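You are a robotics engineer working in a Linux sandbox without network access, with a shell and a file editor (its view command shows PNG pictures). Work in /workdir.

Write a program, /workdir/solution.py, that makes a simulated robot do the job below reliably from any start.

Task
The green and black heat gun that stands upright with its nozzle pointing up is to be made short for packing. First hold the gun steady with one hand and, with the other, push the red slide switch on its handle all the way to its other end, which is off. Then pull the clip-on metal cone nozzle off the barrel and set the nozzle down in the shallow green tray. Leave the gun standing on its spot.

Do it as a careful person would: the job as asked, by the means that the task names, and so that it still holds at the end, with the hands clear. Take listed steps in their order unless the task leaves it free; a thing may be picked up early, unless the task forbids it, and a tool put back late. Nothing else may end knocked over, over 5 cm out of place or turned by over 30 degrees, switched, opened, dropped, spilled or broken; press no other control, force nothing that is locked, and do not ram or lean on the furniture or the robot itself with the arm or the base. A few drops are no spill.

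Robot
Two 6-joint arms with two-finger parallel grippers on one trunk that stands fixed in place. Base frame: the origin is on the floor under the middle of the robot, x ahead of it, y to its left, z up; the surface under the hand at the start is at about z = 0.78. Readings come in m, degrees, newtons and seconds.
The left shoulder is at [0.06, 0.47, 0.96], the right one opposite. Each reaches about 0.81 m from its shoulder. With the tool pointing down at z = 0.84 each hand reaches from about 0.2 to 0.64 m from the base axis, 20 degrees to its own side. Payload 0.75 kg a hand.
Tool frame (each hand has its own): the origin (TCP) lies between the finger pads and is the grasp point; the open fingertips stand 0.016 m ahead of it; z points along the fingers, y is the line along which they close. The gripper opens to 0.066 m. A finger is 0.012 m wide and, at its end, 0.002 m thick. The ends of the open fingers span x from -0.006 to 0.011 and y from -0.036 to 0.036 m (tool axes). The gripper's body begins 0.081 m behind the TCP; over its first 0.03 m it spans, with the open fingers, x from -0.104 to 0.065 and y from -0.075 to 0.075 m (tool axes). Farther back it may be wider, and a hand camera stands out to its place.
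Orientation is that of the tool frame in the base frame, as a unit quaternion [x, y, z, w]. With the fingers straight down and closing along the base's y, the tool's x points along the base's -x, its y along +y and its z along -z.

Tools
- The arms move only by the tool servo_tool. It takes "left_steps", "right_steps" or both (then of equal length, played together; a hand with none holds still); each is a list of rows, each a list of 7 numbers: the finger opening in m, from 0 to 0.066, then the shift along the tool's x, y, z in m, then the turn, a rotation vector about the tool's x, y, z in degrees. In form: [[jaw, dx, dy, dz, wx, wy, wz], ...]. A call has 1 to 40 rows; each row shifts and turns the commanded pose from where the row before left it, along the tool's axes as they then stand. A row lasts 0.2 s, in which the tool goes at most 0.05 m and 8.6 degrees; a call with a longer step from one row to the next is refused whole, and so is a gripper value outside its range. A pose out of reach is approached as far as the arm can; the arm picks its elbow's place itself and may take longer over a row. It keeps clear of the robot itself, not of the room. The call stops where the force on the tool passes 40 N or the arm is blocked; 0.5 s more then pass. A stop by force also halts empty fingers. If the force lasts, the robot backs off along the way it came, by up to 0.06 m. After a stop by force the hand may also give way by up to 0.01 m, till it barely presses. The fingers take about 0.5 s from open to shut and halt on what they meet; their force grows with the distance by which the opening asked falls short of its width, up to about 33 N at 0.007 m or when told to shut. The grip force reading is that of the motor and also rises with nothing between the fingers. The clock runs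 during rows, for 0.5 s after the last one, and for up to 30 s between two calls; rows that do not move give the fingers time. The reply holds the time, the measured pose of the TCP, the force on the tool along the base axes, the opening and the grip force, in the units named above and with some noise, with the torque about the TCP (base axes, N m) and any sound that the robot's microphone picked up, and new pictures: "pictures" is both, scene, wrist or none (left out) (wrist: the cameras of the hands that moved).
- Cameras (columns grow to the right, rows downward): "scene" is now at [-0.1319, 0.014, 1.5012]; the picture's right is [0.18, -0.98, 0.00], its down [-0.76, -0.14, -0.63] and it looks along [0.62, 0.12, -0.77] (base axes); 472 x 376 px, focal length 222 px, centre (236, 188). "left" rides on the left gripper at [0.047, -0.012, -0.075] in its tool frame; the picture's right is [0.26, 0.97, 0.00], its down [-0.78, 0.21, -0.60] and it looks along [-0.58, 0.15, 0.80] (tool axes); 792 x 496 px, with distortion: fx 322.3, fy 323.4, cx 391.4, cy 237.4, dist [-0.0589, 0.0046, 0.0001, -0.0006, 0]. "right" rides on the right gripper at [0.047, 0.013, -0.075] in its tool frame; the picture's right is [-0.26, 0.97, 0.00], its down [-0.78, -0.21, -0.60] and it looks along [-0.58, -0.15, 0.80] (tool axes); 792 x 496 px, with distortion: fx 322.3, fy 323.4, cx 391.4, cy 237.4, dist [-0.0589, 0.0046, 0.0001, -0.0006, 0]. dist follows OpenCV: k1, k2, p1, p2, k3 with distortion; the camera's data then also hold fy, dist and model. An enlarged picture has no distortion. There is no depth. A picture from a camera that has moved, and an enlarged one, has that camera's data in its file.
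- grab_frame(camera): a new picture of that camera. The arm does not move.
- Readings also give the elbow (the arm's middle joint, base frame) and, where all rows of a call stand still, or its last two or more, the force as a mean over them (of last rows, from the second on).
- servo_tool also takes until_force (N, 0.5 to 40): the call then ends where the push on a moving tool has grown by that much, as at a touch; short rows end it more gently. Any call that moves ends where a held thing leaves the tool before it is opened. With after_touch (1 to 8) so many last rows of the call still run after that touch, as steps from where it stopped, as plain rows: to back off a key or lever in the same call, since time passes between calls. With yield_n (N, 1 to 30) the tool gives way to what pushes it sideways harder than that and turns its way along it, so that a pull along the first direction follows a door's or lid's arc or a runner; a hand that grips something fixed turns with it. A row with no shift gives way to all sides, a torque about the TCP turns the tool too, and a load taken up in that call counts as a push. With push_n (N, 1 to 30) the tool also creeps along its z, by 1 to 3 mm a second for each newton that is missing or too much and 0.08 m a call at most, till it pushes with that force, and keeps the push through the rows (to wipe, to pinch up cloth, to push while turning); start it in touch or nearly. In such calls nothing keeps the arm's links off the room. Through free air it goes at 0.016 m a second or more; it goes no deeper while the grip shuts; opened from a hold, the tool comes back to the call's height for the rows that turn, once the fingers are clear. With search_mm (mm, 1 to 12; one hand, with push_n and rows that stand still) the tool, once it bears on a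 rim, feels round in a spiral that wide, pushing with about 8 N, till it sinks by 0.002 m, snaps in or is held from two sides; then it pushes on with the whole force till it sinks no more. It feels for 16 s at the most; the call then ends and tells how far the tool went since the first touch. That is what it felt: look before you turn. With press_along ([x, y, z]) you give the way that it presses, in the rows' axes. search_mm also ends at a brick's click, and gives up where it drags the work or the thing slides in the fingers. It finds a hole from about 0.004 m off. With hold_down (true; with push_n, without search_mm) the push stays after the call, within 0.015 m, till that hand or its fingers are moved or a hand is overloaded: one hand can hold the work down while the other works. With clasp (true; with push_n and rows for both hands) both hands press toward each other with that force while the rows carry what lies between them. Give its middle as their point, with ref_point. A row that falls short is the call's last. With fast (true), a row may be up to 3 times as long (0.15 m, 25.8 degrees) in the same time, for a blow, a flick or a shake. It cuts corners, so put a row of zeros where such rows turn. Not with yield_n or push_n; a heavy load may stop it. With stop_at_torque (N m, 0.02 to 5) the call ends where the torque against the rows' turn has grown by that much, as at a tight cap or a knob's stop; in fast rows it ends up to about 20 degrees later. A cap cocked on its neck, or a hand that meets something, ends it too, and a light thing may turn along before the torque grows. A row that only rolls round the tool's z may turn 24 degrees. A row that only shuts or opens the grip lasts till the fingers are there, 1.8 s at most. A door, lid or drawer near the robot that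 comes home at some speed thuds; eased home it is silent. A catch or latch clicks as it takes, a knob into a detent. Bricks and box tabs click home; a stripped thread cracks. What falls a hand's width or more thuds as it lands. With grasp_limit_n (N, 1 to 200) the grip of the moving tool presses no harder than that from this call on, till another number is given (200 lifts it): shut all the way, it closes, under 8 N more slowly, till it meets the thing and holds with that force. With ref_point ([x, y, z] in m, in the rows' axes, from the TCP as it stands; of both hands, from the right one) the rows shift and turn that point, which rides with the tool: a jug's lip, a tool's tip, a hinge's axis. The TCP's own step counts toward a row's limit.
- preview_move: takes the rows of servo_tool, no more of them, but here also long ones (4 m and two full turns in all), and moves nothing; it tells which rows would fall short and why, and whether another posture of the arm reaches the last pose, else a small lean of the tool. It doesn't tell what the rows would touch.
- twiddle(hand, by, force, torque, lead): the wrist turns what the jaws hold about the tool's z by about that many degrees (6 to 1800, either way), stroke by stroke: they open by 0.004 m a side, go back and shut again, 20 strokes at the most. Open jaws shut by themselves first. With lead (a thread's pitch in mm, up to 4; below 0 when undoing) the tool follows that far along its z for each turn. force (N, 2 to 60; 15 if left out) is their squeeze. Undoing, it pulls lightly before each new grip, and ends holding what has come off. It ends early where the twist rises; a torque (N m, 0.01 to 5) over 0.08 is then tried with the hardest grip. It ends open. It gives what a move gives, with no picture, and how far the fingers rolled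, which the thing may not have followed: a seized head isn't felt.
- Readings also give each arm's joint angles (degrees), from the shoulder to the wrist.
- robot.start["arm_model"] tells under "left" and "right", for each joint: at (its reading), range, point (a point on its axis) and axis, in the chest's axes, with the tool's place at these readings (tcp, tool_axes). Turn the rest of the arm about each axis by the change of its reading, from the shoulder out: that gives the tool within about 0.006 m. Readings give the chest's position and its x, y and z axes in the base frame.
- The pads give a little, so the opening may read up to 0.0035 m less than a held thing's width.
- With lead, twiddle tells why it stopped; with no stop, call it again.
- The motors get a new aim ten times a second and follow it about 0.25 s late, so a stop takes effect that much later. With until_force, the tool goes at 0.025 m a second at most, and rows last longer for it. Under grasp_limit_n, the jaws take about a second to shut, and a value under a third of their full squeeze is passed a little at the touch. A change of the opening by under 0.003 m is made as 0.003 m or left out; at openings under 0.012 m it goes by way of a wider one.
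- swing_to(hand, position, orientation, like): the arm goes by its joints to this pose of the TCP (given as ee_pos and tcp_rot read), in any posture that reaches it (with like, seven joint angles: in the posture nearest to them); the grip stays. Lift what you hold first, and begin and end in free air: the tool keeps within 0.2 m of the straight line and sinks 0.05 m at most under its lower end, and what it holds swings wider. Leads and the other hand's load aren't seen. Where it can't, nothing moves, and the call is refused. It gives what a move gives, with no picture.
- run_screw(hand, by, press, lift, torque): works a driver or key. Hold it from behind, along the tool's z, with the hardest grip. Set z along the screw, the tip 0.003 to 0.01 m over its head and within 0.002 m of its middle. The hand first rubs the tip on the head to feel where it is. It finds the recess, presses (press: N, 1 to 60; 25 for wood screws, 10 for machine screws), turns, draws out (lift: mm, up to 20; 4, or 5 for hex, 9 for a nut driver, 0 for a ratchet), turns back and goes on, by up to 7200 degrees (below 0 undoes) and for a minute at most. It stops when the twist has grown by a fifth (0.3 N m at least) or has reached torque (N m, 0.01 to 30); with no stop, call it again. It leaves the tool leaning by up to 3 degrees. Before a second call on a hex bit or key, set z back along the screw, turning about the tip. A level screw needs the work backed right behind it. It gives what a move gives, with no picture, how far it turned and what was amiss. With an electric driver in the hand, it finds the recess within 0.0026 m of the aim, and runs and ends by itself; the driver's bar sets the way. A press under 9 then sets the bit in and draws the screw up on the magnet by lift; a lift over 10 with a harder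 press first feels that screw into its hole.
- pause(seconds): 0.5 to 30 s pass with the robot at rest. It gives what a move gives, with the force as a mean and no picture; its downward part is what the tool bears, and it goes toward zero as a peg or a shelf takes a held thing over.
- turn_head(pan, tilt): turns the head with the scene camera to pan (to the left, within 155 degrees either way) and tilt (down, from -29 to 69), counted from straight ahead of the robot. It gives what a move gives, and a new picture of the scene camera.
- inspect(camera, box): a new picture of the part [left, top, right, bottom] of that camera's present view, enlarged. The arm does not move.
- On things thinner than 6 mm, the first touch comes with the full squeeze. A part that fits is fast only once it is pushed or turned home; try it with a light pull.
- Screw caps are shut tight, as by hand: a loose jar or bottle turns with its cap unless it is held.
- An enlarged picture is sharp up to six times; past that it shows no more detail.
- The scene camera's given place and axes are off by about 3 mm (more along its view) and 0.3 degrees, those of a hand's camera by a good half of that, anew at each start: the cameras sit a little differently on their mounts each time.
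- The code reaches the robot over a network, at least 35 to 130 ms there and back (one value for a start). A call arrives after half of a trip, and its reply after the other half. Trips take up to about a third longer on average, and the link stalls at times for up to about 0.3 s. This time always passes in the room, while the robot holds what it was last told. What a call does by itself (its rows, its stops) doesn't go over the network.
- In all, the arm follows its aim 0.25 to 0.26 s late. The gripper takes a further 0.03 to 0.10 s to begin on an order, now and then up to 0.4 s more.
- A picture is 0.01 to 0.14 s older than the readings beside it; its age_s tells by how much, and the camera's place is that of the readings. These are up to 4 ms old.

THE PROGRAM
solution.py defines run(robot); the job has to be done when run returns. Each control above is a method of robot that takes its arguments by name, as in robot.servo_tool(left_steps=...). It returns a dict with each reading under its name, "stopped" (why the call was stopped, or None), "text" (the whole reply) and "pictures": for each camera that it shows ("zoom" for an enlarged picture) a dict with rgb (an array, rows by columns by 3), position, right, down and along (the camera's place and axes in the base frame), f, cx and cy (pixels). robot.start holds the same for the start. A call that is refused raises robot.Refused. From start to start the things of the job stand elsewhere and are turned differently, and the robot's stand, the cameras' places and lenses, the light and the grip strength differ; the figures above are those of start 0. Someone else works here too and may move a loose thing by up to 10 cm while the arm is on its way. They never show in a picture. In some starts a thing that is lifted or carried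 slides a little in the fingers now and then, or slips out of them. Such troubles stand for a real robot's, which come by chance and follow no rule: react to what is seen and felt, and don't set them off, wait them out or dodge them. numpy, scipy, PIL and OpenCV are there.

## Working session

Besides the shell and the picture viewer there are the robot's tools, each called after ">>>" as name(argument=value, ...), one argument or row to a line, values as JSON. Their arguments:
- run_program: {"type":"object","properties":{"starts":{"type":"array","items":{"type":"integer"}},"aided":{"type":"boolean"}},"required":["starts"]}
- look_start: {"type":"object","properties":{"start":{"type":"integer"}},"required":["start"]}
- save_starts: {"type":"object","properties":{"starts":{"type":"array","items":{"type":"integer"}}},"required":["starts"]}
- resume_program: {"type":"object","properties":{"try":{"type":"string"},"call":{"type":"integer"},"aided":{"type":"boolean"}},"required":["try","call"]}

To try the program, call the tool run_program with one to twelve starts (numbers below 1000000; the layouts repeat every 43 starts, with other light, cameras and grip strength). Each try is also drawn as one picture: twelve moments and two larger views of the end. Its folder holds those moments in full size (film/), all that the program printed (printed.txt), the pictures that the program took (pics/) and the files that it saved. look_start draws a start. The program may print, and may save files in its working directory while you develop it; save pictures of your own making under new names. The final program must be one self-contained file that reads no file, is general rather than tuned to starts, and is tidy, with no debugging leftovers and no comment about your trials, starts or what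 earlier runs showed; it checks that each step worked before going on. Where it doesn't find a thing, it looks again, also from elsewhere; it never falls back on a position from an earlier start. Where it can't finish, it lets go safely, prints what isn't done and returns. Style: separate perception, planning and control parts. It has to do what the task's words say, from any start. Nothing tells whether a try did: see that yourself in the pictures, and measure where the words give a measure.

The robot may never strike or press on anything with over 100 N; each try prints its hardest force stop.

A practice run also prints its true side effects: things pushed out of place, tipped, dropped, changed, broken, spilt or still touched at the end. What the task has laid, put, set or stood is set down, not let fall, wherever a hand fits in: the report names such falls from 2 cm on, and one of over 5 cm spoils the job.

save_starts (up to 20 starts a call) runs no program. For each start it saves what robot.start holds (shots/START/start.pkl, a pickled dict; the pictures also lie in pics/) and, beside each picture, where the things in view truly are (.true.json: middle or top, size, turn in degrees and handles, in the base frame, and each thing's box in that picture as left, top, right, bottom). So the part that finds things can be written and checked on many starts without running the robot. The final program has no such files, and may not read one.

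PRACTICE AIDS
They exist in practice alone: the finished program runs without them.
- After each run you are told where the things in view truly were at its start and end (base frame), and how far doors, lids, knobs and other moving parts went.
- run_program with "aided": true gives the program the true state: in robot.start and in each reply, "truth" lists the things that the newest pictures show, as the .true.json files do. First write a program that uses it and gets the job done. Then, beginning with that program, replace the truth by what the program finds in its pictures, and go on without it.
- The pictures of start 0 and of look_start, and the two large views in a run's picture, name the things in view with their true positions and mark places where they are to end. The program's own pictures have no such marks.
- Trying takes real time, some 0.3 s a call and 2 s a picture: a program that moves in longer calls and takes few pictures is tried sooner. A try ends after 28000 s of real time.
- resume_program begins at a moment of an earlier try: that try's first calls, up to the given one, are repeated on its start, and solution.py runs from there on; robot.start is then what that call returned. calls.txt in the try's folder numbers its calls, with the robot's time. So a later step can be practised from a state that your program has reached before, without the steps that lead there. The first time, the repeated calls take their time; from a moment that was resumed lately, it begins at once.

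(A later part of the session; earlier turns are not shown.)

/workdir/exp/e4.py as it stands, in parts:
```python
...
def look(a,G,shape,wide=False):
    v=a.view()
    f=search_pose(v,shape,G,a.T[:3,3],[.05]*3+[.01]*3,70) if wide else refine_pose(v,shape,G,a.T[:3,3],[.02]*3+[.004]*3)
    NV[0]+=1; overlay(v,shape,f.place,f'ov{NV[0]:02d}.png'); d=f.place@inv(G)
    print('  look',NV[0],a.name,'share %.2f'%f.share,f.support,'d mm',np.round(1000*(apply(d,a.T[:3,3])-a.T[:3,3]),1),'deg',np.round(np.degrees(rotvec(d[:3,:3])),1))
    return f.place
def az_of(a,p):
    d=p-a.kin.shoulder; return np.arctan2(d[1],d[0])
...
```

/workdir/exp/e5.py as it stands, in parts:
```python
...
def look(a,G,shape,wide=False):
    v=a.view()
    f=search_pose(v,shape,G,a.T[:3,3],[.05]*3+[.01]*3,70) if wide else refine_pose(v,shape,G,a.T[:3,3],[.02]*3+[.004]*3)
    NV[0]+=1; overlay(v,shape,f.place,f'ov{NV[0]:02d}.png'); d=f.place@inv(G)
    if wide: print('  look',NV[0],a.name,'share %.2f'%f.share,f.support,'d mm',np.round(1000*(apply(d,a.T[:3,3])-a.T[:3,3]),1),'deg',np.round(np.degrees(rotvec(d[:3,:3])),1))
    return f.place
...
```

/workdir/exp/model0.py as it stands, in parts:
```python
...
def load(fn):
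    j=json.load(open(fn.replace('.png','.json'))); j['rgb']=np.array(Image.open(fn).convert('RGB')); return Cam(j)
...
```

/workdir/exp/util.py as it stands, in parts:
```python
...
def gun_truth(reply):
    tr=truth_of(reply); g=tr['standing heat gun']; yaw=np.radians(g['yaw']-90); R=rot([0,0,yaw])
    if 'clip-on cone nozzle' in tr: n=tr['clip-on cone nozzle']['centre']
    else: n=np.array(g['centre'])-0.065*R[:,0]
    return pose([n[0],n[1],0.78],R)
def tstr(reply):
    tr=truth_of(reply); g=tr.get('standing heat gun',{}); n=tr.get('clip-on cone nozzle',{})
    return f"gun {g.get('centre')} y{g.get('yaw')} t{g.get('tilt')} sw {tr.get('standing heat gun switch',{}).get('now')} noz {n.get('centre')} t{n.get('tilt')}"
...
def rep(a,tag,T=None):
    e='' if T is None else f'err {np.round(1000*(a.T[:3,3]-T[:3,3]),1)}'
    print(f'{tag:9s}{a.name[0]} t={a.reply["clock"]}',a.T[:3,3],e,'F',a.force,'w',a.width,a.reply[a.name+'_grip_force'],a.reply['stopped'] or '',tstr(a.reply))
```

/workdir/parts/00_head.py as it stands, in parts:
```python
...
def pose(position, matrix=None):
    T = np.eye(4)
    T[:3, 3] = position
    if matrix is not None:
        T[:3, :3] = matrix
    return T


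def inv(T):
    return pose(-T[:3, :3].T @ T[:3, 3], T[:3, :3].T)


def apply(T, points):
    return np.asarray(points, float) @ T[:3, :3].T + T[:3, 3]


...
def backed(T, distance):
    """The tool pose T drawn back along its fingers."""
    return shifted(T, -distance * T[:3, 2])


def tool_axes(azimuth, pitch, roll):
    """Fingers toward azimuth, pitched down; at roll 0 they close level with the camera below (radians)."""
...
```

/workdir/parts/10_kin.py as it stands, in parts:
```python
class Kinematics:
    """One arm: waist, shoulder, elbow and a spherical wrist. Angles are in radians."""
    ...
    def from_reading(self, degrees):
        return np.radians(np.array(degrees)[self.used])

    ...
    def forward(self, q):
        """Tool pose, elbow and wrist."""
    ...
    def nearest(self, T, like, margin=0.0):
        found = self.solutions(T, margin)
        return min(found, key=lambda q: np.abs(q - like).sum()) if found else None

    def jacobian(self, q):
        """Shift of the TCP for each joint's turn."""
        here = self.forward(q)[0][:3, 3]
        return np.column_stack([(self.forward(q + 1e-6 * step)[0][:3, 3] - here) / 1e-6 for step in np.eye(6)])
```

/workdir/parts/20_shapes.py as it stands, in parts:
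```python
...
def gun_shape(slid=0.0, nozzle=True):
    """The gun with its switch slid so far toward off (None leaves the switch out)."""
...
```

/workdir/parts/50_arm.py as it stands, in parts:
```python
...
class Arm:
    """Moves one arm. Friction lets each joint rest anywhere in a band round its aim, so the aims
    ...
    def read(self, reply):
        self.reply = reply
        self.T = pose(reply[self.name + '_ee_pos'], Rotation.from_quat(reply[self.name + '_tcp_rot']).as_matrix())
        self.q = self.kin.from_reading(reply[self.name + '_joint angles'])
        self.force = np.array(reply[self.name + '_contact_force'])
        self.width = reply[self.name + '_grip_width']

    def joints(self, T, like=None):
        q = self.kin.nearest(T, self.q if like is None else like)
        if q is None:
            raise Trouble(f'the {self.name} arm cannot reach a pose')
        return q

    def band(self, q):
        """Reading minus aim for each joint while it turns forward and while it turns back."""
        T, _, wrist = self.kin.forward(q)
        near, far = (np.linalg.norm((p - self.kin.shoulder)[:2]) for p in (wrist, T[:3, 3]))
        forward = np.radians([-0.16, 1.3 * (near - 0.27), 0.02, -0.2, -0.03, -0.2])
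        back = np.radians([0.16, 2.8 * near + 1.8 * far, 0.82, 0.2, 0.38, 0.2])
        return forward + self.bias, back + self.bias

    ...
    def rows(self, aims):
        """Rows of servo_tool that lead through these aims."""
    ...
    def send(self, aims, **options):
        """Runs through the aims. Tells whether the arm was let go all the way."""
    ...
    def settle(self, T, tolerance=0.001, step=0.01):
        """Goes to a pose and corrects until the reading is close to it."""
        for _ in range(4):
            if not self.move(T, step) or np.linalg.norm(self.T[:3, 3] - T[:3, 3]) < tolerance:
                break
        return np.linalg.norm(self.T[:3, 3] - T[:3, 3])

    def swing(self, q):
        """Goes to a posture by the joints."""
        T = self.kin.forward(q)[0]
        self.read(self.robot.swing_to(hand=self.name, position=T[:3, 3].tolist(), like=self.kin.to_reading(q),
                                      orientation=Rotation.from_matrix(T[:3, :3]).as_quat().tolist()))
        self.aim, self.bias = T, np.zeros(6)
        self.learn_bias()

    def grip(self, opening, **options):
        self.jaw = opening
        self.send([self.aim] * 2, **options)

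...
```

>>> run_program(
  starts=[43,86],
  aided=true,
)

```text
start 43: the program ran to its end; ended at 75 s after 73 calls; force stops 0; side effects: gun stand is still touched; gun stand/cap is still touched; picture: runs/008_start43/film.png
truly, at the start (base frame, m): standing heat gun middle [0.431, -0.027, 0.906], turned -74.0 degrees; standing heat gun switch middle [0.42, -0.03, 0.868], slid to 0.016 (shut 0.0, open 0.016); clip-on cone nozzle middle [0.493, -0.009, 1.046], turned -74.0 degrees; passed tray top [0.36, 0.246, 0.784], turned 5.0 degrees; passed tray middle [0.36, 0.246, 0.795], turned 5.0 degrees
truly, at the end (base frame, m): standing heat gun middle [0.443, -0.037, 0.907], turned -79.0 degrees; clip-on cone nozzle middle [0.507, -0.026, 1.089], turned -79.0 degrees; passed tray top [0.36, 0.246, 0.784], turned 5.0 degrees; passed tray middle [0.36, 0.246, 0.795], turned 5.0 degrees; parts tray middle [0.39, -0.419, 0.84], turned 89.0 degrees
truly, parts that move: standing heat gun switch slides from 0 (shut) to 16 (open) mm: 16 at the start, -0 to 16 on the way, 0 at the end
509, -0.027, 1.046] t0 None
push 1 tip [-4.5  1.3 -1.7] F [-14.3  11.8   4.7] gun [0.447, -0.04, 0.906] y-79.0 t0 sw 0.0158 noz [0.511, -0.028, 1.046] t0 None
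push 2 tip [-3.2  2.3 -1.8] F [-16.1  11.7   4.3] gun [0.448, -0.041, 0.906] y-79.0 t0 sw 0.0157 noz [0.512, -0.03, 1.047] t0 None
push 3 tip [ 4.8  2.7 -2.1] F [-11.5   8.4   4.2] gun [0.448, -0.042, 0.906] y-80.0 t0 sw 0.0077 noz [0.512, -0.03, 1.046] t0 None
push 4 tip [ 5.2  3.8 -2.5] F [-16.4  10.5   4.3] gun [0.45, -0.043, 0.906] y-80.0 t0 sw 0.0077 noz [0.514, -0.031, 1.046] t0 None
push 5 tip [13.2  3.4 -2.2] F [-13.6  10.1   3.9] gun [0.45, -0.043, 0.906] y-80.0 t0 sw -0.0 noz [0.514, -0.031, 1.046] t0 None
  look 11 left share 0.55 95 d mm [ -4.3 -10.   10.1] deg [-0.5  0.4 -1.3]
near     l t=60.9 [0.5    0.0015 1.0652] err [-0.3  0.2 -0.5] F [ 15.5 -16.3   4.6] w 0.066 0.1  gun [0.444, -0.038, 0.906] y-79.0 t0 sw None noz [0.508, -0.026, 1.047] t0
near     l t=62.7 [ 0.5115 -0.0134  1.0485] err [-0.6  0.3 -0.2] F [-16.6  15.4  -4.7] w 0.066 0.1  gun [0.444, -0.038, 0.906] y-79.0 t0 sw None noz [0.508, -0.026, 1.047] t0
near     l t=67.2 [ 0.5194 -0.0238  1.0366] err [-0.6 -0.3 -2.4] F [ 9.  -9.3 -4. ] w 0.066 0.1  gun [0.444, -0.038, 0.906] y-79.0 t0 sw None noz [0.508, -0.025, 1.047] t0
grip     l t=69.2 [ 0.5206 -0.0226  1.0372]  F [ 7.5 -7.4 -0.3] w 0.0387 30.0  gun [0.444, -0.038, 0.906] y-79.0 t0 sw None noz [0.507, -0.025, 1.047] t0
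pull 0 dz -0.1 w 0.0387 F [-1.7  2.7 -6.5] R 0.9607 [-0.8  1.1  0.9] gun [0.443, -0.037, 0.906] y-79.0 t0 sw None noz [0.506, -0.024, 1.047] t0 None []
pull 1 dz 2.1 w 0.0387 F [-17.5  17.5 -14.5] R 0.9626 [-2.1 -0.5  1.9] gun [0.442, -0.036, 0.907] y-78.0 t1 sw None noz [0.505, -0.023, 1.048] t1 None []
pull 2 dz 5.5 w 0.0387 F [-17.7  18.6 -22.1] R 0.9661 [-2.9  0.1  2.1] gun [0.442, -0.035, 0.91] y-78.0 t1 sw None noz [0.505, -0.023, 1.052] t2 None []
pull 3 dz 9.3 w 0.0387 F [-20.1  19.9 -23.1] R 0.97 [-2.7 -0.4  5.4] gun [0.443, -0.035, 0.913] y-78.0 t1 sw None noz [0.504, -0.023, 1.056] t2 None []
pull 4 dz 23.3 w 0.0387 F [-1.3  2.  -5.7] R 0.9671 [ 0.1  0.5 -1.2] gun [0.444, -0.036, 0.91] y-79.0 t2 sw None noz [0.506, -0.025, 1.07] t1 None ['heard: pop']
pull 5 dz 35.2 w 0.0387 F [-1.1  1.9 -8.7] R 0.9634 [1.2 0.7 0.7] gun [0.444, -0.036, 0.907] y-79.0 t1 sw None noz [0.507, -0.027, 1.082] t1 None []
pull 6 dz 42.4 w 0.0387 F [-1.6  2.2 -8.5] R 0.9626 [0.2 1.2 0. ] gun [0.443, -0.036, 0.907] y-79.0 t1 sw None noz [0.507, -0.027, 1.089] t1 None []

start 86: the program ran to its end; ended at 75 s after 70 calls; force stops 2, the hardest at 40 N; side effects: gun stand is still touched; gun stand/cap is still touched; gun stand does not stay where it was left; picture: runs/008_start86/film.png
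truly, at the start (base frame, m): standing heat gun middle [0.431, -0.027, 0.906], turned -74.0 degrees; standing heat gun switch middle [0.42, -0.03, 0.868], slid to 0.016 (shut 0.0, open 0.016); clip-on cone nozzle middle [0.493, -0.009, 1.046], turned -74.0 degrees; passed tray top [0.36, 0.246, 0.784], turned 5.0 degrees; passed tray middle [0.36, 0.246, 0.795], turned 5.0 degrees
truly, at the end (base frame, m): standing heat gun middle [0.439, -0.023, 0.918], turned -74.0 degrees; clip-on cone nozzle middle [0.499, -0.008, 1.061], turned -74.0 degrees; passed tray top [0.36, 0.246, 0.784], turned 5.0 degrees; passed tray middle [0.36, 0.246, 0.795], turned 5.0 degrees
truly, parts that move: standing heat gun switch slides from 0 (shut) to 16 (open) mm: 16 at the start, -0 to 16 on the way, 0 at the end
437, -0.028, 0.906] y-74.0 t0 sw None noz [0.5, -0.01, 1.047] t0
grip     r t=19.4 [ 0.5086 -0.0002  0.9665]  F [-10.9  -9.7   3.4] w 0.054 32.8  gun [0.437, -0.028, 0.906] y-74.0 t0 sw None noz [0.5, -0.01, 1.046] t0
[ 69.8  19.4 107.8 -83.6  28.4 104.9]
  look 6 left share 0.62 182 d mm [22.  11.6  2.1] deg [ 0.3 -0.3  2.6]
push 0 tip [-5.   2.6 -0.5] F [-5.5  1.8 -1.4] gun [0.439, -0.027, 0.906] y-74.0 t0 sw 0.0142 noz [0.501, -0.009, 1.047] t0 None
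push 1 tip [ 1.6  2.3 -0.7] F [-4.7  2.1 -6.7] gun [0.439, -0.027, 0.906] y-74.0 t0 sw 0.0075 noz [0.501, -0.009, 1.046] t0 None
push 2 tip [ 6.1  2.7 -0.7] F [-3.1  0.3 -5.6] gun [0.439, -0.027, 0.906] y-74.0 t0 sw 0.0031 noz [0.501, -0.009, 1.046] t0 None
push 3 tip [ 8.9  2.7 -0.7] F [-5.6  0.2 -0.7] gun [0.439, -0.027, 0.906] y-74.0 t0 sw -0.0 noz [0.501, -0.009, 1.046] t0 None
  look 11 left share 0.52 87 d mm [-6.9 -9.2 -1.9] deg [ 2.4  3.3 -0.5]
near     l t=58.7 [0.483  0.0215 1.0504] err [-1.  -1.5 -1.6] F [ 13.  -15.3   0.3] w 0.0659 0.0  gun [0.438, -0.025, 0.906] y-74.0 t0 sw None noz [0.501, -0.008, 1.047] t0
near     l t=63.4 [0.4955 0.007  1.036 ] err [-1.3 -2.5 -1.2] F [ 16.1 -18.4   2.6] w 0.0659 0.0  gun [0.438, -0.025, 0.906] y-74.0 t0 sw None noz [0.501, -0.008, 1.047] t0
near     l t=68.0 [0.5046 0.0007 1.0273] err [-0.5 -0.5 -1.1] F [ 7.4 -7.8 -2.3] w 0.0659 0.0  gun [0.438, -0.025, 0.906] y-74.0 t0 sw None noz [0.501, -0.007, 1.047] t0
grip     l t=70.0 [0.5063 0.0017 1.0281]  F [ 3.2 -3.4  0.6] w 0.0385 33.7  gun [0.438, -0.025, 0.906] y-74.0 t0 sw None noz [0.501, -0.007, 1.047] t0
pull 0 dz 0.3 w 0.0385 F [-7.2  7.9 -7.2] R 0.9667 [-0.6  1.9  0.6] gun [0.437, -0.024, 0.906] y-74.0 t0 sw None noz [0.5, -0.006, 1.047] t0 None []
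pull 1 dz 2.5 w 0.0385 F [-18.   19.1 -19.3] R 0.9688 [-1.6 -0.3  1.9] gun [0.437, -0.024, 0.907] y-74.0 t1 sw None noz [0.499, -0.006, 1.049] t1 None []
pull 2 dz 6.4 w 0.0385 F [-18.5  19.8 -19.3] R 0.9725 [-1.8 -0.2  3.4] gun [0.438, -0.023, 0.911] y-74.0 t1 sw None noz [0.499, -0.006, 1.053] t2 None []
pull 3 dz 11.2 w 0.0385 F [-19.9  20.9 -21.6] R 0.9773 [-1.4 -0.6  3.8] gun [0.438, -0.023, 0.915] y-74.0 t1 sw None noz [0.499, -0.007, 1.057] t2 None []
pull 4 dz 14.9 w 0.0385 F [ 5.  -4.8  4. ] R 0.9811 [ 0.6  0.8 -0.2] gun [0.439, -0.023, 0.918] y-74.0 t2 sw None noz [0.499, -0.008, 1.061] t2 stopped in row 1 (left hand): the force on the tool passed its limit at 40 N (the readings are from after the stop); the commanded pose is now the measured one []
```

```bash
cd /workdir; head -4 runs/008_start43/printed.txt | cut -c1-250; head -4 runs/008_start86/printed.txt | cut -c1-250; head -12 runs/008_start86/calls.txt; cat > exp/t6.py <<'E'
import pickle
np.set_printoptions(precision=3,suppress=True,linewidth=170)
s=pickle.load(open('shots/0/start.pkl','rb')); k=Kinematics(s['arm_model']['right'],np.array(s['chest position']))
q0=k.from_reading(s['right_joint angles']); az=np.arctan2(-0.009+0.47,0.433)
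T=backed(pose([0.493,-0.009,0.955],tool_axes(az,0,0)),0.1); q1=k.nearest(T,np.radians([50,0,120,0,-30,0]))
for t in np.linspace(0,1,11):
    T=k.forward(q0+(q1-q0)*t)[0]; tip=apply(T,[0,0,0.016]); print(round(t,1),tip,np.hypot(tip[0]-0.493,tip[1]+0.009).round(3))
E
cat parts/00_head.py parts/10_kin.py exp/t6.py > /tmp/t.py; python3 /tmp/t.py
```

```text
pre      r t=6.2 [ 0.4265 -0.0798  0.9591] err [-0.8 -0.8  0.1] F [ -2.7  -1.7 -10.3] w 0.066 0.0  gun [0.443, -0.034, 0.906] y-78.0 t0 sw 0.016 noz [0.506, -0.021, 1.046] t0
  look 1 right share 0.57 97 d mm [16.9 -4.9  0.9] deg [-0.   1.7 -1.6]
grip     r t=21.0 [ 0.5146 -0.0147  0.9607]  F [ 8.5  8.4 -4. ] w 0.0552 30.0  gun [0.443, -0.035, 0.906] y-79.0 t0 sw None noz [0.507, -0.022, 1.046] t0
grip     r t=22.6 [ 0.5146 -0.0148  0.9608]  F [ 8.6  7.8 -3.3] w 0.0552 29.7  gun [0.443, -0.035, 0.906] y-79.0 t0 sw None noz [0.507, -0.022, 1.047] t0
pre      r t=5.2 [ 0.4279 -0.0796  0.9564] err [ 0.6 -0.6 -2.6] F [  8.    8.7 -10. ] w 0.0659 0.1  gun [0.437, -0.028, 0.906] y-74.0 t0 sw 0.016 noz [0.499, -0.01, 1.046] t0
  look 1 right share 0.41 68 d mm [14.   9.5  2.2] deg [ 0.2 -0.3 -1.2]
grip     r t=17.8 [ 0.5084 -0.0003  0.9665]  F [-11.4 -11.2   4. ] w 0.054 32.9  gun [0.437, -0.028, 0.906] y-74.0 t0 sw None noz [0.5, -0.01, 1.047] t0
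grip     r t=19.4 [ 0.5086 -0.0002  0.9665]  F [-10.9  -9.7   3.4] w 0.054 32.8  gun [0.437, -0.028, 0.906] y-74.0 t0 sw None noz [0.5, -0.01, 1.046] t0
1 4.2 s swing_to
2 5.2 s servo_tool
3 5.2 s grab_frame
4 7.8 s servo_tool
5 8.8 s servo_tool
6 9.7 s servo_tool
7 10.7 s servo_tool
8 10.8 s grab_frame
9 12.7 s servo_tool
10 13.7 s servo_tool
11 14.7 s servo_tool
12 14.7 s grab_frame
0.0 [ 0.278 -0.086  1.142] 0.229
0.1 [ 0.315 -0.046  1.103] 0.182
0.2 [ 0.349 -0.013  1.067] 0.144
0.3 [0.381 0.012 1.034] 0.114
0.4 [0.408 0.027 1.006] 0.092
0.5 [0.431 0.033 0.982] 0.075
0.6 [0.446 0.029 0.964] 0.06
0.7 [0.455 0.016 0.952] 0.045
0.8 [ 0.457 -0.005  0.947] 0.036
0.9 [ 0.45  -0.034  0.948] 0.05
1.0 [ 0.435 -0.07   0.955] 0.084
```

```bash
cd /workdir
cat > exp/e6.py <<'E'
import pickle
def run(robot):
    L,R=Arm(robot,'left',robot.start),Arm(robot,'right',robot.start); log=[]
    R.swing(np.radians([-10,-19,95,0,105,0]))
    for T in (pose([0.48,0.02,1.16],tool_axes(np.radians(-47),np.radians(40),0)),):
        L.swing(L.joints(T)); qa=L.joints(L.aim)
        for j,st,n in ((1,0.5,6),(2,0.25,6),(0,0.15,5),(4,0.25,5)):
            for sg in (-1,1):
                for i in range(n):
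                    qa=qa+np.eye(6)[j]*np.radians(sg*st); L.send([L.kin.forward(qa)[0]]*5)
                    log.append((j,qa.copy(),L.q.copy(),L.joints(L.T),L.force.copy(),np.array(L.reply['left_ft_torque'])))
    print(L.reply['text'])
    pickle.dump(log,open('log.pkl','wb'))
E
./build.sh parts/00_head.py parts/10_kin.py parts/20_shapes.py parts/30_vision.py parts/50_arm.py exp/util.py exp/e6.py
```

```text
(no output)
```

>>> run_program(
  starts=[8],
  aided=true,
)

```text
start 8: the program ran to its end; ended at 73 s after 46 calls; force stops 0; side effects: none; picture: runs/009_start8/film.png
truly, at the start (base frame, m): standing heat gun middle [0.327, -0.29, 0.906], turned -160.0 degrees; standing heat gun switch middle [0.324, -0.28, 0.868], slid to 0.016 (shut 0.0, open 0.016); clip-on cone nozzle middle [0.35, -0.351, 1.046], turned -160.0 degrees; passed tray top [0.371, -0.007, 0.784], turned 142.0 degrees; parts tray middle [0.39, -0.663, 0.84], turned 89.0 degrees
truly, at the end (base frame, m): standing heat gun middle [0.327, -0.29, 0.906], turned -160.0 degrees; standing heat gun switch middle [0.324, -0.28, 0.868], slid to 0.016 (shut 0.0, open 0.016); clip-on cone nozzle middle [0.35, -0.351, 1.046], turned -160.0 degrees; passed tray top [0.371, -0.007, 0.784], turned 142.0 degrees; parts tray middle [0.39, -0.663, 0.84], turned 89.0 degrees; passed tray middle [0.371, -0.007, 0.795], turned 142.0 degrees
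truly, parts that move: standing heat gun switch slides from 0 (shut) to 16 (open) mm: 16 at the start, 16 to 16 on the way, 16 at the end
clock: 72.9
left_ee_pos: [0.4819, 0.0179, 1.1463]
left_tcp_rot: [0.363, 0.836, -0.163, 0.377]
left_contact_force: [-9.3, 10.7, -8.2]
left_mean force: [-9.28, 9.73, -8.41]
left_ft_torque: [-0.21, -0.28, 0.02]
left_grip_width: 0.066
left_grip_force: 0.2
left_joint angles: [47.0, 24.1, 0.0, 52.6, -0.1, 54.8, 0.0]
left_elbow: [0.1811, 0.3412, 1.2099]
right_ee_pos: [0.3028, -0.5128, 1.1333]
right_tcp_rot: [0.089, 0.996, 0.002, -0.016]
right_contact_force: [-0.3, 0.5, -0.6]
right_mean force: [-0.32, 0.11, 0.04]
right_ft_torque: [0.0, -0.02, -0.02]
right_grip_width: 0.066
right_grip_force: 0.0
right_joint angles: [-10.1, -18.5, 0.0, 95.1, 0.1, 105.3, 0.1]
right_elbow: [0.0222, -0.4631, 1.2631]
left joints allow a turn about the tool's z of: [170.0, -170.0]
chest position: [-0.0001, 0.0, 0.9601]
chest axes: [[1.0, 0.0, 0.0], [0.0, 1.0, 0.0], [0.0, 0.0, 1.0]]
head pan, tilt: [-11.9, 52.4]
```

```bash
cd /workdir; cat > exp/t7.py <<'E'
import pickle,glob
np.set_printoptions(precision=2,suppress=True,linewidth=170,floatmode='fixed',sign=' ')
s=pickle.load(open('shots/8/start.pkl','rb')); k=Kinematics(s['arm_model']['left'],np.array(s['chest position']))
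log=pickle.load(open(sorted(glob.glob('runs/*/log.pkl'))[-1],'rb'))
for j,qa,q,q2,F,tq in log:
    print(j+1,'lag',np.degrees(q2-qa)[[0,1,2,4]],'F',F,'tq',tq,'JtF',(k.jacobian(q).T@F)[[0,1,2,4]])
E
cat parts/00_head.py parts/10_kin.py exp/t7.py > /tmp/t.py; python3 /tmp/t.py
```

```text
2 lag [-0.07  0.80  0.70  0.25] F [-0.70  0.70  0.80] tq [ 0.27  0.33 -0.02] JtF [ 0.02 -0.68 -0.29  0.01]
2 lag [-0.05  1.38  0.51 -0.07] F [ 9.10 -9.30  6.80] tq [ 0.23  0.24 -0.04] JtF [-0.18 -1.69 -3.78 -2.73]
2 lag [-0.06  1.81  0.54  0.08] F [ 8.20 -9.00  4.30] tq [ 0.37  0.30 -0.01] JtF [ 0.10 -0.31 -2.63 -2.25]
2 lag [-0.04  2.35  0.36  0.22] F [ 15.10 -16.10   8.00] tq [ 0.40  0.23  0.05] JtF [-0.02 -0.68 -4.85 -4.10]
2 lag [-0.02  2.52  0.34  0.27] F [ 13.40 -14.00   7.70] tq [ 0.29  0.37  0.00] JtF [-0.14 -0.94 -4.51 -3.69]
2 lag [-0.04  2.48  0.38  0.23] F [ 13.20 -14.60   5.10] tq [ 0.13  0.22  0.00] JtF [ 0.20  0.85 -3.29 -3.31]
2 lag [-0.06  1.95  0.28  0.35] F [ 0.70  0.70 -5.00] tq [-0.12 -0.20  0.00] JtF [-0.61  3.06  2.21  0.77]
2 lag [-0.06  1.41  0.55  0.31] F [ -5.90   9.30 -10.20] tq [-0.30 -0.19 -0.03] JtF [-1.25  4.07  5.09  2.95]
2 lag [-0.06  0.96  0.43  0.38] F [ 1.60 -1.10  3.60] tq [ 0.25  0.32 -0.04] JtF [-0.26 -1.82 -1.69 -0.79]
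2 lag [-0.05  0.43  0.55 -0.00] F [-10.90  11.40  -7.80] tq [-0.35 -0.14  0.00] JtF [ 0.11  1.60  4.29  3.22]
2 lag [-0.05  0.07  0.77 -0.36] F [ 1.90 -1.30  6.90] tq [ 0.34  0.26 -0.01] JtF [-0.31 -3.79 -3.18 -1.34]
2 lag [-0.05  0.38  0.59  0.10] F [-8.70 10.10 -4.90] tq [-0.10 -0.03 -0.02] JtF [-0.33  0.47  2.97  2.49]
3 lag [-0.06  0.60  0.23  0.49] F [-13.80  15.00 -11.50] tq [-0.29 -0.26 -0.01] JtF [-0.10  3.18  6.28  4.41]
3 lag [-0.05  0.59  0.25  0.54] F [-13.90  14.50 -10.20] tq [-0.10 -0.24  0.02] JtF [ 0.16  2.39  5.64  4.17]
3 lag [-0.07  0.65  0.36  0.06] F [ 3.80 -2.60  5.30] tq [ 0.24  0.32  0.00] JtF [-0.62 -2.39 -2.59 -1.39]
3 lag [-0.07  0.65  0.61  0.06] F [-9.90  9.30 -7.00] tq [-0.23 -0.16  0.02] JtF [ 0.55  1.67  3.84  2.82]
3 lag [-0.08  0.64  0.26  0.52] F [-13.90  14.60 -11.40] tq [-0.33 -0.18 -0.03] JtF [ 0.12  3.03  6.08  4.34]
3 lag [-0.07  0.61  0.78 -0.14] F [-6.20  6.80 -3.90] tq [-0.05 -0.05  0.04] JtF [-0.07  0.58  2.20  1.78]
3 lag [-0.07  0.65  0.46 -0.08] F [-0.70  3.40 -0.50] tq [-0.24 -0.12 -0.02] JtF [-1.12 -0.28  0.37  0.46]
3 lag [-0.02  0.68  0.30  0.28] F [-10.20  10.40  -8.40] tq [-0.25 -0.29  0.04] JtF [ 0.22  2.32  4.49  3.16]
3 lag [-0.02  0.67  0.15  0.19] F [ 4.50 -5.80  8.30] tq [ 0.38  0.22  0.01] JtF [ 0.42 -3.69 -4.06 -2.21]
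3 lag [-0.04  0.82  0.17  0.44] F [-8.20  9.10 -6.50] tq [-0.25 -0.28  0.01] JtF [-0.14  1.65  3.58  2.58]
3 lag [-0.02  0.80  0.03  0.25] F [ 1.70 -2.10  5.90] tq [ 0.33  0.29  0.01] JtF [ 0.12 -3.13 -2.76 -1.24]
3 lag [-0.07  0.80  0.25  0.22] F [-8.20  7.10 -5.90] tq [-0.24 -0.31  0.01] JtF [ 0.70  1.61  3.27  2.31]
1 lag [ 0.02  0.84  0.13  0.45] F [-11.50   8.60  -7.00] tq [-0.11 -0.20  0.04] JtF [ 1.55  1.65  3.95  2.92]
1 lag [-0.05  0.85  0.09  0.48] F [-13.70  13.40  -9.10] tq [-0.22 -0.34  0.09] JtF [ 0.49  2.00  5.19  3.90]
1 lag [ 0.09  0.93 -0.12  0.74] F [-11.70  11.50  -8.60] tq [-0.27 -0.20 -0.07] JtF [ 0.37  2.20  4.79  3.45]
1 lag [ 0.08  0.83  0.12  0.45] F [-0.20 -0.10  2.60] tq [ 0.32  0.24 -0.04] JtF [ 0.13 -1.62 -1.14 -0.38]
1 lag [ 0.09  0.91  0.11  0.40] F [-2.10  0.70 -0.10] tq [ 0.11 -0.05  0.00] JtF [ 0.64 -0.31  0.16  0.27]
1 lag [-0.06  0.90  0.14  0.38] F [-3.20  2.10  0.10] tq [ 0.07  0.02  0.01] JtF [ 0.53 -0.76  0.19  0.48]
1 lag [-0.01  0.91  0.11  0.45] F [ 4.60 -3.30  4.60] tq [ 0.14  0.23 -0.04] JtF [-0.66 -1.80 -2.38 -1.42]
1 lag [-0.01  0.89  0.21  0.36] F [-2.00  3.10 -1.00] tq [-0.05  0.04 -0.05] JtF [-0.42 -0.06  0.67  0.63]
1 lag [-0.07  0.95  0.49 -0.16] F [ 5.40 -5.40  6.40] tq [ 0.34  0.28  0.02] JtF [-0.14 -2.54 -3.31 -1.97]
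1 lag [-0.09  0.93  0.45  0.29] F [-12.10  13.40 -10.40] tq [-0.27 -0.30  0.02] JtF [-0.20  3.06  5.74  3.95]
5 lag [ 0.05  0.92  0.39  0.55] F [-8.80  9.90 -6.50] tq [ 0.14  0.19  0.01] JtF [-0.21  1.55  3.71  2.73]
5 lag [ 0.03  0.97  0.30  0.35] F [-9.20 10.80 -9.10] tq [-0.02 -0.16  0.00] JtF [-0.40  2.97  4.90  3.23]
5 lag [ 0.05  1.01  0.18  0.65] F [-7.20  9.90 -5.40] tq [ 0.17  0.27 -0.06] JtF [-0.93  1.05  3.13  2.41]
5 lag [ 0.05  0.98  0.19  0.84] F [-10.40  12.00  -8.70] tq [ 0.00  0.13 -0.05] JtF [-0.37  2.41  4.83  3.39]
5 lag [ 0.05  1.00  0.20  0.40] F [ 3.50 -4.30  5.50] tq [ 0.26  0.37  0.00] JtF [ 0.23 -2.37 -2.77 -1.55]
5 lag [ 0.09  1.02  0.18  0.18] F [ 3.40 -3.50  4.50] tq [ 0.27  0.33  0.01] JtF [-0.06 -1.87 -2.29 -1.32]
5 lag [ 0.03  1.01  0.21  0.13] F [-1.30  2.80 -0.80] tq [-0.21 -0.04 -0.04] JtF [-0.59 -0.06  0.53  0.50]
5 lag [ 0.03  0.99  0.30 -0.19] F [ 2.40 -3.30  3.50] tq [-0.07  0.07 -0.02] JtF [ 0.31 -1.41 -1.80 -1.06]
5 lag [ 0.06  1.07  0.26 -0.27] F [ 7.50 -6.70  6.00] tq [-0.15  0.01 -0.01] JtF [-0.56 -1.84 -3.28 -2.21]
5 lag [ 0.05  1.04  0.26  0.18] F [-9.30 10.70 -8.20] tq [-0.21 -0.28  0.02] JtF [-0.31  2.43  4.52  3.10]
```

```bash
cd /workdir; cat > exp/t7.py <<'E'
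import pickle,glob
np.set_printoptions(precision=2,suppress=True,linewidth=170,floatmode='fixed',sign=' ')
s=pickle.load(open('shots/8/start.pkl','rb')); k=Kinematics(s['arm_model']['left'],np.array(s['chest position']))
log=pickle.load(open(sorted(glob.glob('runs/*/log.pkl'))[-1],'rb'))
for j,qa,q,q2,F,tq in log:
    T,e,w=k.forward(q); ax=np.array([np.sin(q[0]),np.cos(q[0]),0]); t=[np.cross(w-p,F)@ax for p in (k.shoulder,e)]
    print(j+1,'aim',np.degrees(qa)[[1,2,4]],'q',np.degrees(q)[[1,2,4]],'t2,t3',np.array(t),'tq5 %.2f'%(tq@ax))
E
cat parts/00_head.py parts/10_kin.py exp/t7.py > /tmp/t.py; python3 /tmp/t.py
```

```text
2 aim [ 22.55  52.36  54.59] q [ 23.40  52.90  55.00] t2,t3 [-0.69 -0.30] tq5 0.42
2 aim [ 22.05  52.36  54.59] q [ 23.40  52.90  54.50] t2,t3 [ 1.03 -1.06] tq5 0.33
2 aim [ 21.55  52.36  54.59] q [ 23.40  52.80  54.90] t2,t3 [ 1.93 -0.38] tq5 0.48
2 aim [ 21.05  52.36  54.59] q [ 23.40  52.80  54.80] t2,t3 [ 3.41 -0.75] tq5 0.45
2 aim [ 20.55  52.36  54.59] q [ 23.10  52.70  55.00] t2,t3 [ 2.75 -0.81] tq5 0.46
2 aim [ 20.05  52.36  54.59] q [ 22.50  52.70  55.00] t2,t3 [ 4.17  0.03] tq5 0.25
2 aim [ 20.55  52.36  54.59] q [ 22.50  52.70  55.00] t2,t3 [ 2.29  1.45] tq5 -0.22
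2 aim [ 21.05  52.36  54.59] q [ 22.50  52.90  54.90] t2,t3 [ 1.12  2.14] tq5 -0.35
2 aim [ 21.55  52.36  54.59] q [ 22.50  52.90  54.90] t2,t3 [-1.03 -0.90] tq5 0.40
2 aim [ 22.05  52.36  54.59] q [ 22.50  52.90  54.60] t2,t3 [-1.61  1.07] tq5 -0.35
2 aim [ 22.55  52.36  54.59] q [ 22.60  53.10  54.40] t2,t3 [-2.44 -1.84] tq5 0.43
2 aim [ 23.05  52.36  54.59] q [ 23.40  52.90  54.80] t2,t3 [-2.02  0.48] tq5 -0.09
3 aim [ 23.05  52.11  54.59] q [ 23.70  52.30  55.20] t2,t3 [-1.23  1.87] tq5 -0.39
3 aim [ 23.05  51.86  54.59] q [ 23.70  52.00  55.20] t2,t3 [-1.77  1.48] tq5 -0.24
3 aim [ 23.05  51.61  54.59] q [ 23.70  51.90  54.80] t2,t3 [-1.01 -1.20] tq5 0.39
3 aim [ 23.05  51.36  54.59] q [ 23.70  51.90  54.80] t2,t3 [-1.15  1.02] tq5 -0.28
3 aim [ 23.05  51.11  54.59] q [ 23.80  51.20  55.30] t2,t3 [-1.31  1.74] tq5 -0.36
3 aim [ 23.05  50.86  54.59] q [ 23.80  51.40  54.70] t2,t3 [-1.19  0.43] tq5 -0.07
3 aim [ 23.05  51.11  54.59] q [ 23.80  51.40  54.70] t2,t3 [-0.74 -0.08] tq5 -0.26
3 aim [ 23.05  51.36  54.59] q [ 23.80  51.50  55.00] t2,t3 [-0.84  1.33] tq5 -0.38
3 aim [ 23.05  51.61  54.59] q [ 23.80  51.50  55.00] t2,t3 [-1.48 -1.85] tq5 0.43
3 aim [ 23.05  51.86  54.59] q [ 23.80  52.10  55.00] t2,t3 [-0.93  1.00] tq5 -0.37
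3 aim [ 23.05  52.11  54.59] q [ 23.90  52.10  54.90] t2,t3 [-1.89 -1.52] tq5 0.44
3 aim [ 23.05  52.36  54.59] q [ 23.90  52.50  55.00] t2,t3 [-0.70  0.96] tq5 -0.39
1 aim [ 23.05  52.36  54.59] q [ 23.90  52.40  55.10] t2,t3 [-1.27  1.04] tq5 -0.22
1 aim [ 23.05  52.36  54.59] q [ 23.90  52.40  55.20] t2,t3 [-1.90  1.29] tq5 -0.39
1 aim [ 23.05  52.36  54.59] q [ 23.90  52.30  55.20] t2,t3 [-1.25  1.33] tq5 -0.33
1 aim [ 23.05  52.36  54.59] q [ 23.90  52.30  55.20] t2,t3 [-1.24 -0.76] tq5 0.40
1 aim [ 23.05  52.36  54.59] q [ 23.90  52.40  55.10] t2,t3 [-0.58 -0.11] tq5 0.04
1 aim [ 23.05  52.36  54.59] q [ 24.00  52.40  55.10] t2,t3 [-1.24 -0.29] tq5 0.06
1 aim [ 23.05  52.36  54.59] q [ 24.00  52.50  55.10] t2,t3 [-0.38 -0.95] tq5 0.26
1 aim [ 23.05  52.36  54.59] q [ 24.00  52.50  55.10] t2,t3 [-0.69  0.04] tq5 -0.01
1 aim [ 23.05  52.36  54.59] q [ 24.00  52.80  54.50] t2,t3 [-0.57 -1.35] tq5 0.44
1 aim [ 23.05  52.36  54.59] q [ 24.00  52.70  55.00] t2,t3 [-0.88  1.79] tq5 -0.40
5 aim [ 23.05  52.36  54.34] q [ 24.00  52.70  55.00] t2,t3 [-1.18  0.98] tq5 0.23
5 aim [ 23.05  52.36  54.09] q [ 24.00  52.60  54.50] t2,t3 [-0.26  1.67] tq5 -0.12
5 aim [ 23.05  52.36  53.84] q [ 24.00  52.50  54.50] t2,t3 [-1.36  0.72] tq5 0.31
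5 aim [ 23.05  52.36  53.59] q [ 24.10  52.50  54.50] t2,t3 [-0.98  1.44] tq5 0.09
5 aim [ 23.05  52.36  53.34] q [ 24.10  52.50  53.90] t2,t3 [-0.81 -1.22] tq5 0.44
5 aim [ 23.05  52.36  53.59] q [ 24.10  52.50  53.80] t2,t3 [-0.55 -0.97] tq5 0.42
5 aim [ 23.05  52.36  53.84] q [ 24.10  52.50  54.00] t2,t3 [-0.56  0.03] tq5 -0.18
5 aim [ 23.05  52.36  54.09] q [ 24.10  52.50  54.00] t2,t3 [-0.35 -0.74] tq5 -0.00
5 aim [ 23.05  52.36  54.34] q [ 24.10  52.70  54.10] t2,t3 [ 0.37 -1.07] tq5 -0.10
5 aim [ 23.05  52.36  54.59] q [ 24.10  52.60  54.80] t2,t3 [-0.67  1.42] tq5 -0.34
```

```bash
cd /workdir; python3 - <<'E'
s=open('exp/e4.py').read()
a=s.index('def run(robot):')
s=s[:a].replace("    print('  look'","    if wide: print('  look'")+'''
import pickle
K=np.degrees([1.0,2.4,4.0,1.0,1.3,1.0])
def both(robot,L,R,qL,qR,n=4):
    rl=L.rows([L.kin.forward(qL)[0]]); rr=R.rows([R.kin.forward(qR)[0]]); m=max(len(rl),len(rr))+n
    rl+=[[L.jaw,0,0,0,0,0,0]]*(m-len(rl)); rr+=[[R.jaw,0,0,0,0,0,0]]*(m-len(rr))
    r=robot.servo_tool(left_steps=rl,right_steps=rr); L.read(r); R.read(r); return r
def run(robot):
    G=gun_truth(robot.start); L,R=Arm(robot,'left',robot.start),Arm(robot,'right',robot.start); shape=gun_shape()
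    H=inv(G)@pose(G[:3,3]+[0,0,0.175],tool_axes(az_of(R,G[:3,3]),np.radians(0),0)); H=H@pose([-0.004,0,0.004])
    R.swing(R.joints(backed(G@H,0.17),np.radians([50,0,120,0,-30,0]))); GR=G
    R.settle(backed(GR@H,0.10),0.003); GR=look(R,GR,shape,True)
    for back in (0.055,0.02,0.0):
        T=backed(GR@H,back); R.settle(T,0.002); GR=look(R,GR,shape)
    R.grip(0.0); rep(R,'grip')
    Rn=inv(G)[:3,:3]@tool_axes(az_of(L,G[:3,3]),np.radians(PITCH),0)
    N=pose(np.array([0,0,0.246])-Rn@[0.004,0,0.0],Rn); GL=G
    L.swing(L.joints(backed(GL@N,0.17)))
    L.settle(backed(GL@N,0.09),0.003); GL=look(L,GL,shape,True)
    for back in (0.04,0.015,0.0):
        T=backed(GL@N,back); L.settle(T,0.0015); GL=look(L,GL,shape)
    L.grip(0.0); rep(L,'grip'); R.read(L.reply); z0=L.T[2,3]; zr=R.T[2,3]
    base={a:(a.joints(a.T)-np.mean(a.band(a.q),axis=0),a.kin.jacobian(a.q)[2]/K) for a in (L,R)}; log=[]
    for f in range(0,46,3):
        qL=base[L][0]+base[L][1]*f; qR=base[R][0]-base[R][1]*min(f+3,24)
        r=both(robot,L,R,qL,qR)
        mf=lambda a:np.array(r.get(a.name+'_mean force',a.force))
        log.append((f,qL,L.q,mf(L),r['left_ft_torque'],qR,R.q,mf(R),r['right_ft_torque']))
        print(f,'dz %.1f %.1f'%(1000*(L.T[2,3]-z0),1000*(R.T[2,3]-zr)),'L',np.round(mf(L)),np.round(np.degrees(L.q-qL),1)[[1,2,4]],'R',np.round(mf(R)),np.round(np.degrees(R.q-qR),1)[[1,2,4]],tstr(r),r['stopped'] or '',r.get('heard',''))
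        if r['stopped'] or L.T[2,3]-z0>0.02: break
    pickle.dump(log,open('log.pkl','wb'))
PITCH=5
'''
open('exp/e7.py','w').write(s)
E
./build.sh parts/00_head.py parts/10_kin.py parts/20_shapes.py parts/30_vision.py parts/50_arm.py exp/util.py exp/e7.py
```

```text
(no output)
```

>>> run_program(
  starts=[86,129],
  aided=true,
)

```text
start 86: the program ran to its end; ended at 43 s after 31 calls; force stops 0; side effects: gun stand is still touched; gun stand/cap is still touched; picture: runs/010_start86/film.png
truly, at the start (base frame, m): standing heat gun middle [0.431, -0.027, 0.906], turned -74.0 degrees; standing heat gun switch middle [0.42, -0.03, 0.868], slid to 0.016 (shut 0.0, open 0.016); clip-on cone nozzle middle [0.493, -0.009, 1.046], turned -74.0 degrees; passed tray top [0.36, 0.246, 0.784], turned 5.0 degrees; passed tray middle [0.36, 0.246, 0.795], turned 5.0 degrees
truly, at the end (base frame, m): standing heat gun middle [0.435, -0.026, 0.906], turned -70.0 degrees; clip-on cone nozzle middle [0.495, -0.002, 1.094], turned -71.0 degrees; passed tray top [0.36, 0.246, 0.784], turned 5.0 degrees; passed tray middle [0.36, 0.246, 0.795], turned 5.0 degrees
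truly, parts that move: standing heat gun switch slides from 0 (shut) to 16 (open) mm: 16 at the start, 16 to 16 on the way, 16 at the end
  look 1 right share 0.35 58 d mm [ 5.4  7.2 -0.3] deg [ 0.1  0.1 -0.1]
grip     r t=15.2 [0.5021 0.0028 0.9612]  F [-12.6 -12.2   5.4] w 0.0559 32.7  gun [0.434, -0.026, 0.906] y-70.0 t0 sw None noz [0.495, -0.004, 1.046] t0
  look 5 left share 0.53 85 d mm [12.1 14.  -3.8] deg [1.1 2.1 2.4]
grip     l t=33.2 [0.5064 0.007  1.0245]  F [-8.8 11.5  2.3] w 0.0385 32.7  gun [0.435, -0.026, 0.906] y-70.0 t0 sw None noz [0.496, -0.004, 1.047] t0
0 dz 0.0 0.1 L [-4.  6. -1.] [1.1 0.7 0.3] R [-4. -4.  3.] [ 0.6  0.1 -0.3] gun [0.435, -0.026, 0.906] y-70.0 t0 sw None noz [0.496, -0.004, 1.047] t0  
3 dz -0.1 0.1 L [-4.  3. -7.] [1.9 1.1 0.9] R [-2. -1.  9.] [-0.3 -0.2 -0.7] gun [0.435, -0.026, 0.906] y-70.0 t0 sw None noz [0.496, -0.004, 1.047] t0  
6 dz -0.1 0.1 L [ -4.   4. -10.] [2.7 1.4 1.3] R [-3. -2. 12.] [-1.1 -0.5 -1. ] gun [0.435, -0.026, 0.906] y-70.0 t0 sw None noz [0.496, -0.004, 1.047] t0  
9 dz 0.1 0.1 L [ -5.   4. -14.] [3.5 1.7 1.7] R [-0.  1. 17.] [-2.  -0.8 -1.4] gun [0.435, -0.026, 0.906] y-70.0 t0 sw None noz [0.497, -0.004, 1.047] t0  
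12 dz 1.7 0.2 L [ -7.   7. -19.] [4.3 2.  1.7] R [ 1.  2. 23.] [-2.8 -1.2 -1.8] gun [0.435, -0.026, 0.906] y-70.0 t0 sw None noz [0.497, -0.004, 1.048] t1  
15 dz 47.2 -0.2 L [ -2.   1. -13.] [ 2.7  1.  -0. ] R [ 2.  1. 27.] [-3.6 -1.5 -2.3] gun [0.435, -0.026, 0.906] y-70.0 t0 sw None noz [0.495, -0.002, 1.094] t6  pop

start 129: the program ran to its end; ended at 42 s after 32 calls; force stops 0; side effects: gun stand is still touched; gun stand/cap is still touched; picture: runs/010_start129/film.png
truly, at the start (base frame, m): standing heat gun middle [0.431, -0.027, 0.906], turned -74.0 degrees; standing heat gun switch middle [0.42, -0.03, 0.868], slid to 0.016 (shut 0.0, open 0.016); clip-on cone nozzle middle [0.493, -0.009, 1.046], turned -74.0 degrees; passed tray top [0.36, 0.246, 0.784], turned 5.0 degrees; passed tray middle [0.36, 0.246, 0.795], turned 5.0 degrees
truly, at the end (base frame, m): standing heat gun middle [0.431, -0.026, 0.906], turned -74.0 degrees; clip-on cone nozzle middle [0.494, -0.007, 1.05], turned -74.0 degrees; passed tray top [0.36, 0.246, 0.784], turned 5.0 degrees; passed tray middle [0.36, 0.246, 0.795], turned 5.0 degrees
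truly, parts that move: standing heat gun switch slides from 0 (shut) to 16 (open) mm: 16 at the start, 16 to 16 on the way, 16 at the end
  look 1 right share 0.42 73 d mm [ 0.2 -0.6 -3.7] deg [0.8 1.3 0.6]
grip     r t=14.7 [ 0.4988 -0.0034  0.9568]  F [-10.  -12.2   5.2] w 0.0568 33.2  gun [0.431, -0.027, 0.906] y-74.0 t0 sw None noz [0.493, -0.009, 1.046] t0
  look 5 left share 0.48 77 d mm [ 8.  10.5 -7.6] deg [1.  1.7 1.9]
grip     l t=32.9 [0.5037 0.0033 1.0213]  F [-11.   11.7   1.2] w 0.0386 32.9  gun [0.432, -0.026, 0.906] y-74.0 t0 sw None noz [0.494, -0.008, 1.047] t0
0 dz 0.0 0.0 L [-4.  5. -3.] [1.2 0.5 0.2] R [-3. -2.  6.] [ 0.2  0.4 -0.3] gun [0.432, -0.026, 0.906] y-74.0 t0 sw None noz [0.494, -0.008, 1.047] t0  
3 dz -0.1 0.0 L [-6.  5. -7.] [2.  0.9 0.8] R [-2. -2.  8.] [-0.6  0.1 -0.7] gun [0.432, -0.026, 0.906] y-74.0 t0 sw None noz [0.494, -0.008, 1.047] t0  
6 dz -0.2 -0.1 L [ -2.   1. -12.] [2.8 1.2 1.3] R [-1. -2. 12.] [-1.4 -0.3 -1.1] gun [0.432, -0.026, 0.906] y-74.0 t0 sw None noz [0.494, -0.008, 1.047] t0  
9 dz -0.1 -0.1 L [ -1.   1. -15.] [3.6 1.6 1.7] R [ 0.  0. 18.] [-2.2 -0.6 -1.4] gun [0.432, -0.026, 0.906] y-74.0 t0 sw None noz [0.494, -0.008, 1.047] t0  
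12 dz 0.6 -0.1 L [ -0.   1. -19.] [4.4 1.9 2.1] R [ 2.  1. 24.] [-3.  -0.9 -2. ] gun [0.432, -0.026, 0.906] y-74.0 t0 sw None noz [0.494, -0.008, 1.047] t0  
15 dz 48.0 -0.4 L [-0. -1. -8.] [2.5 0.9 0.3] R [-1. -1. 27.] [-3.8 -1.2 -2.3] gun [0.431, -0.026, 0.906] y-74.0 t0 sw None noz [0.494, -0.007, 1.05] t1
```

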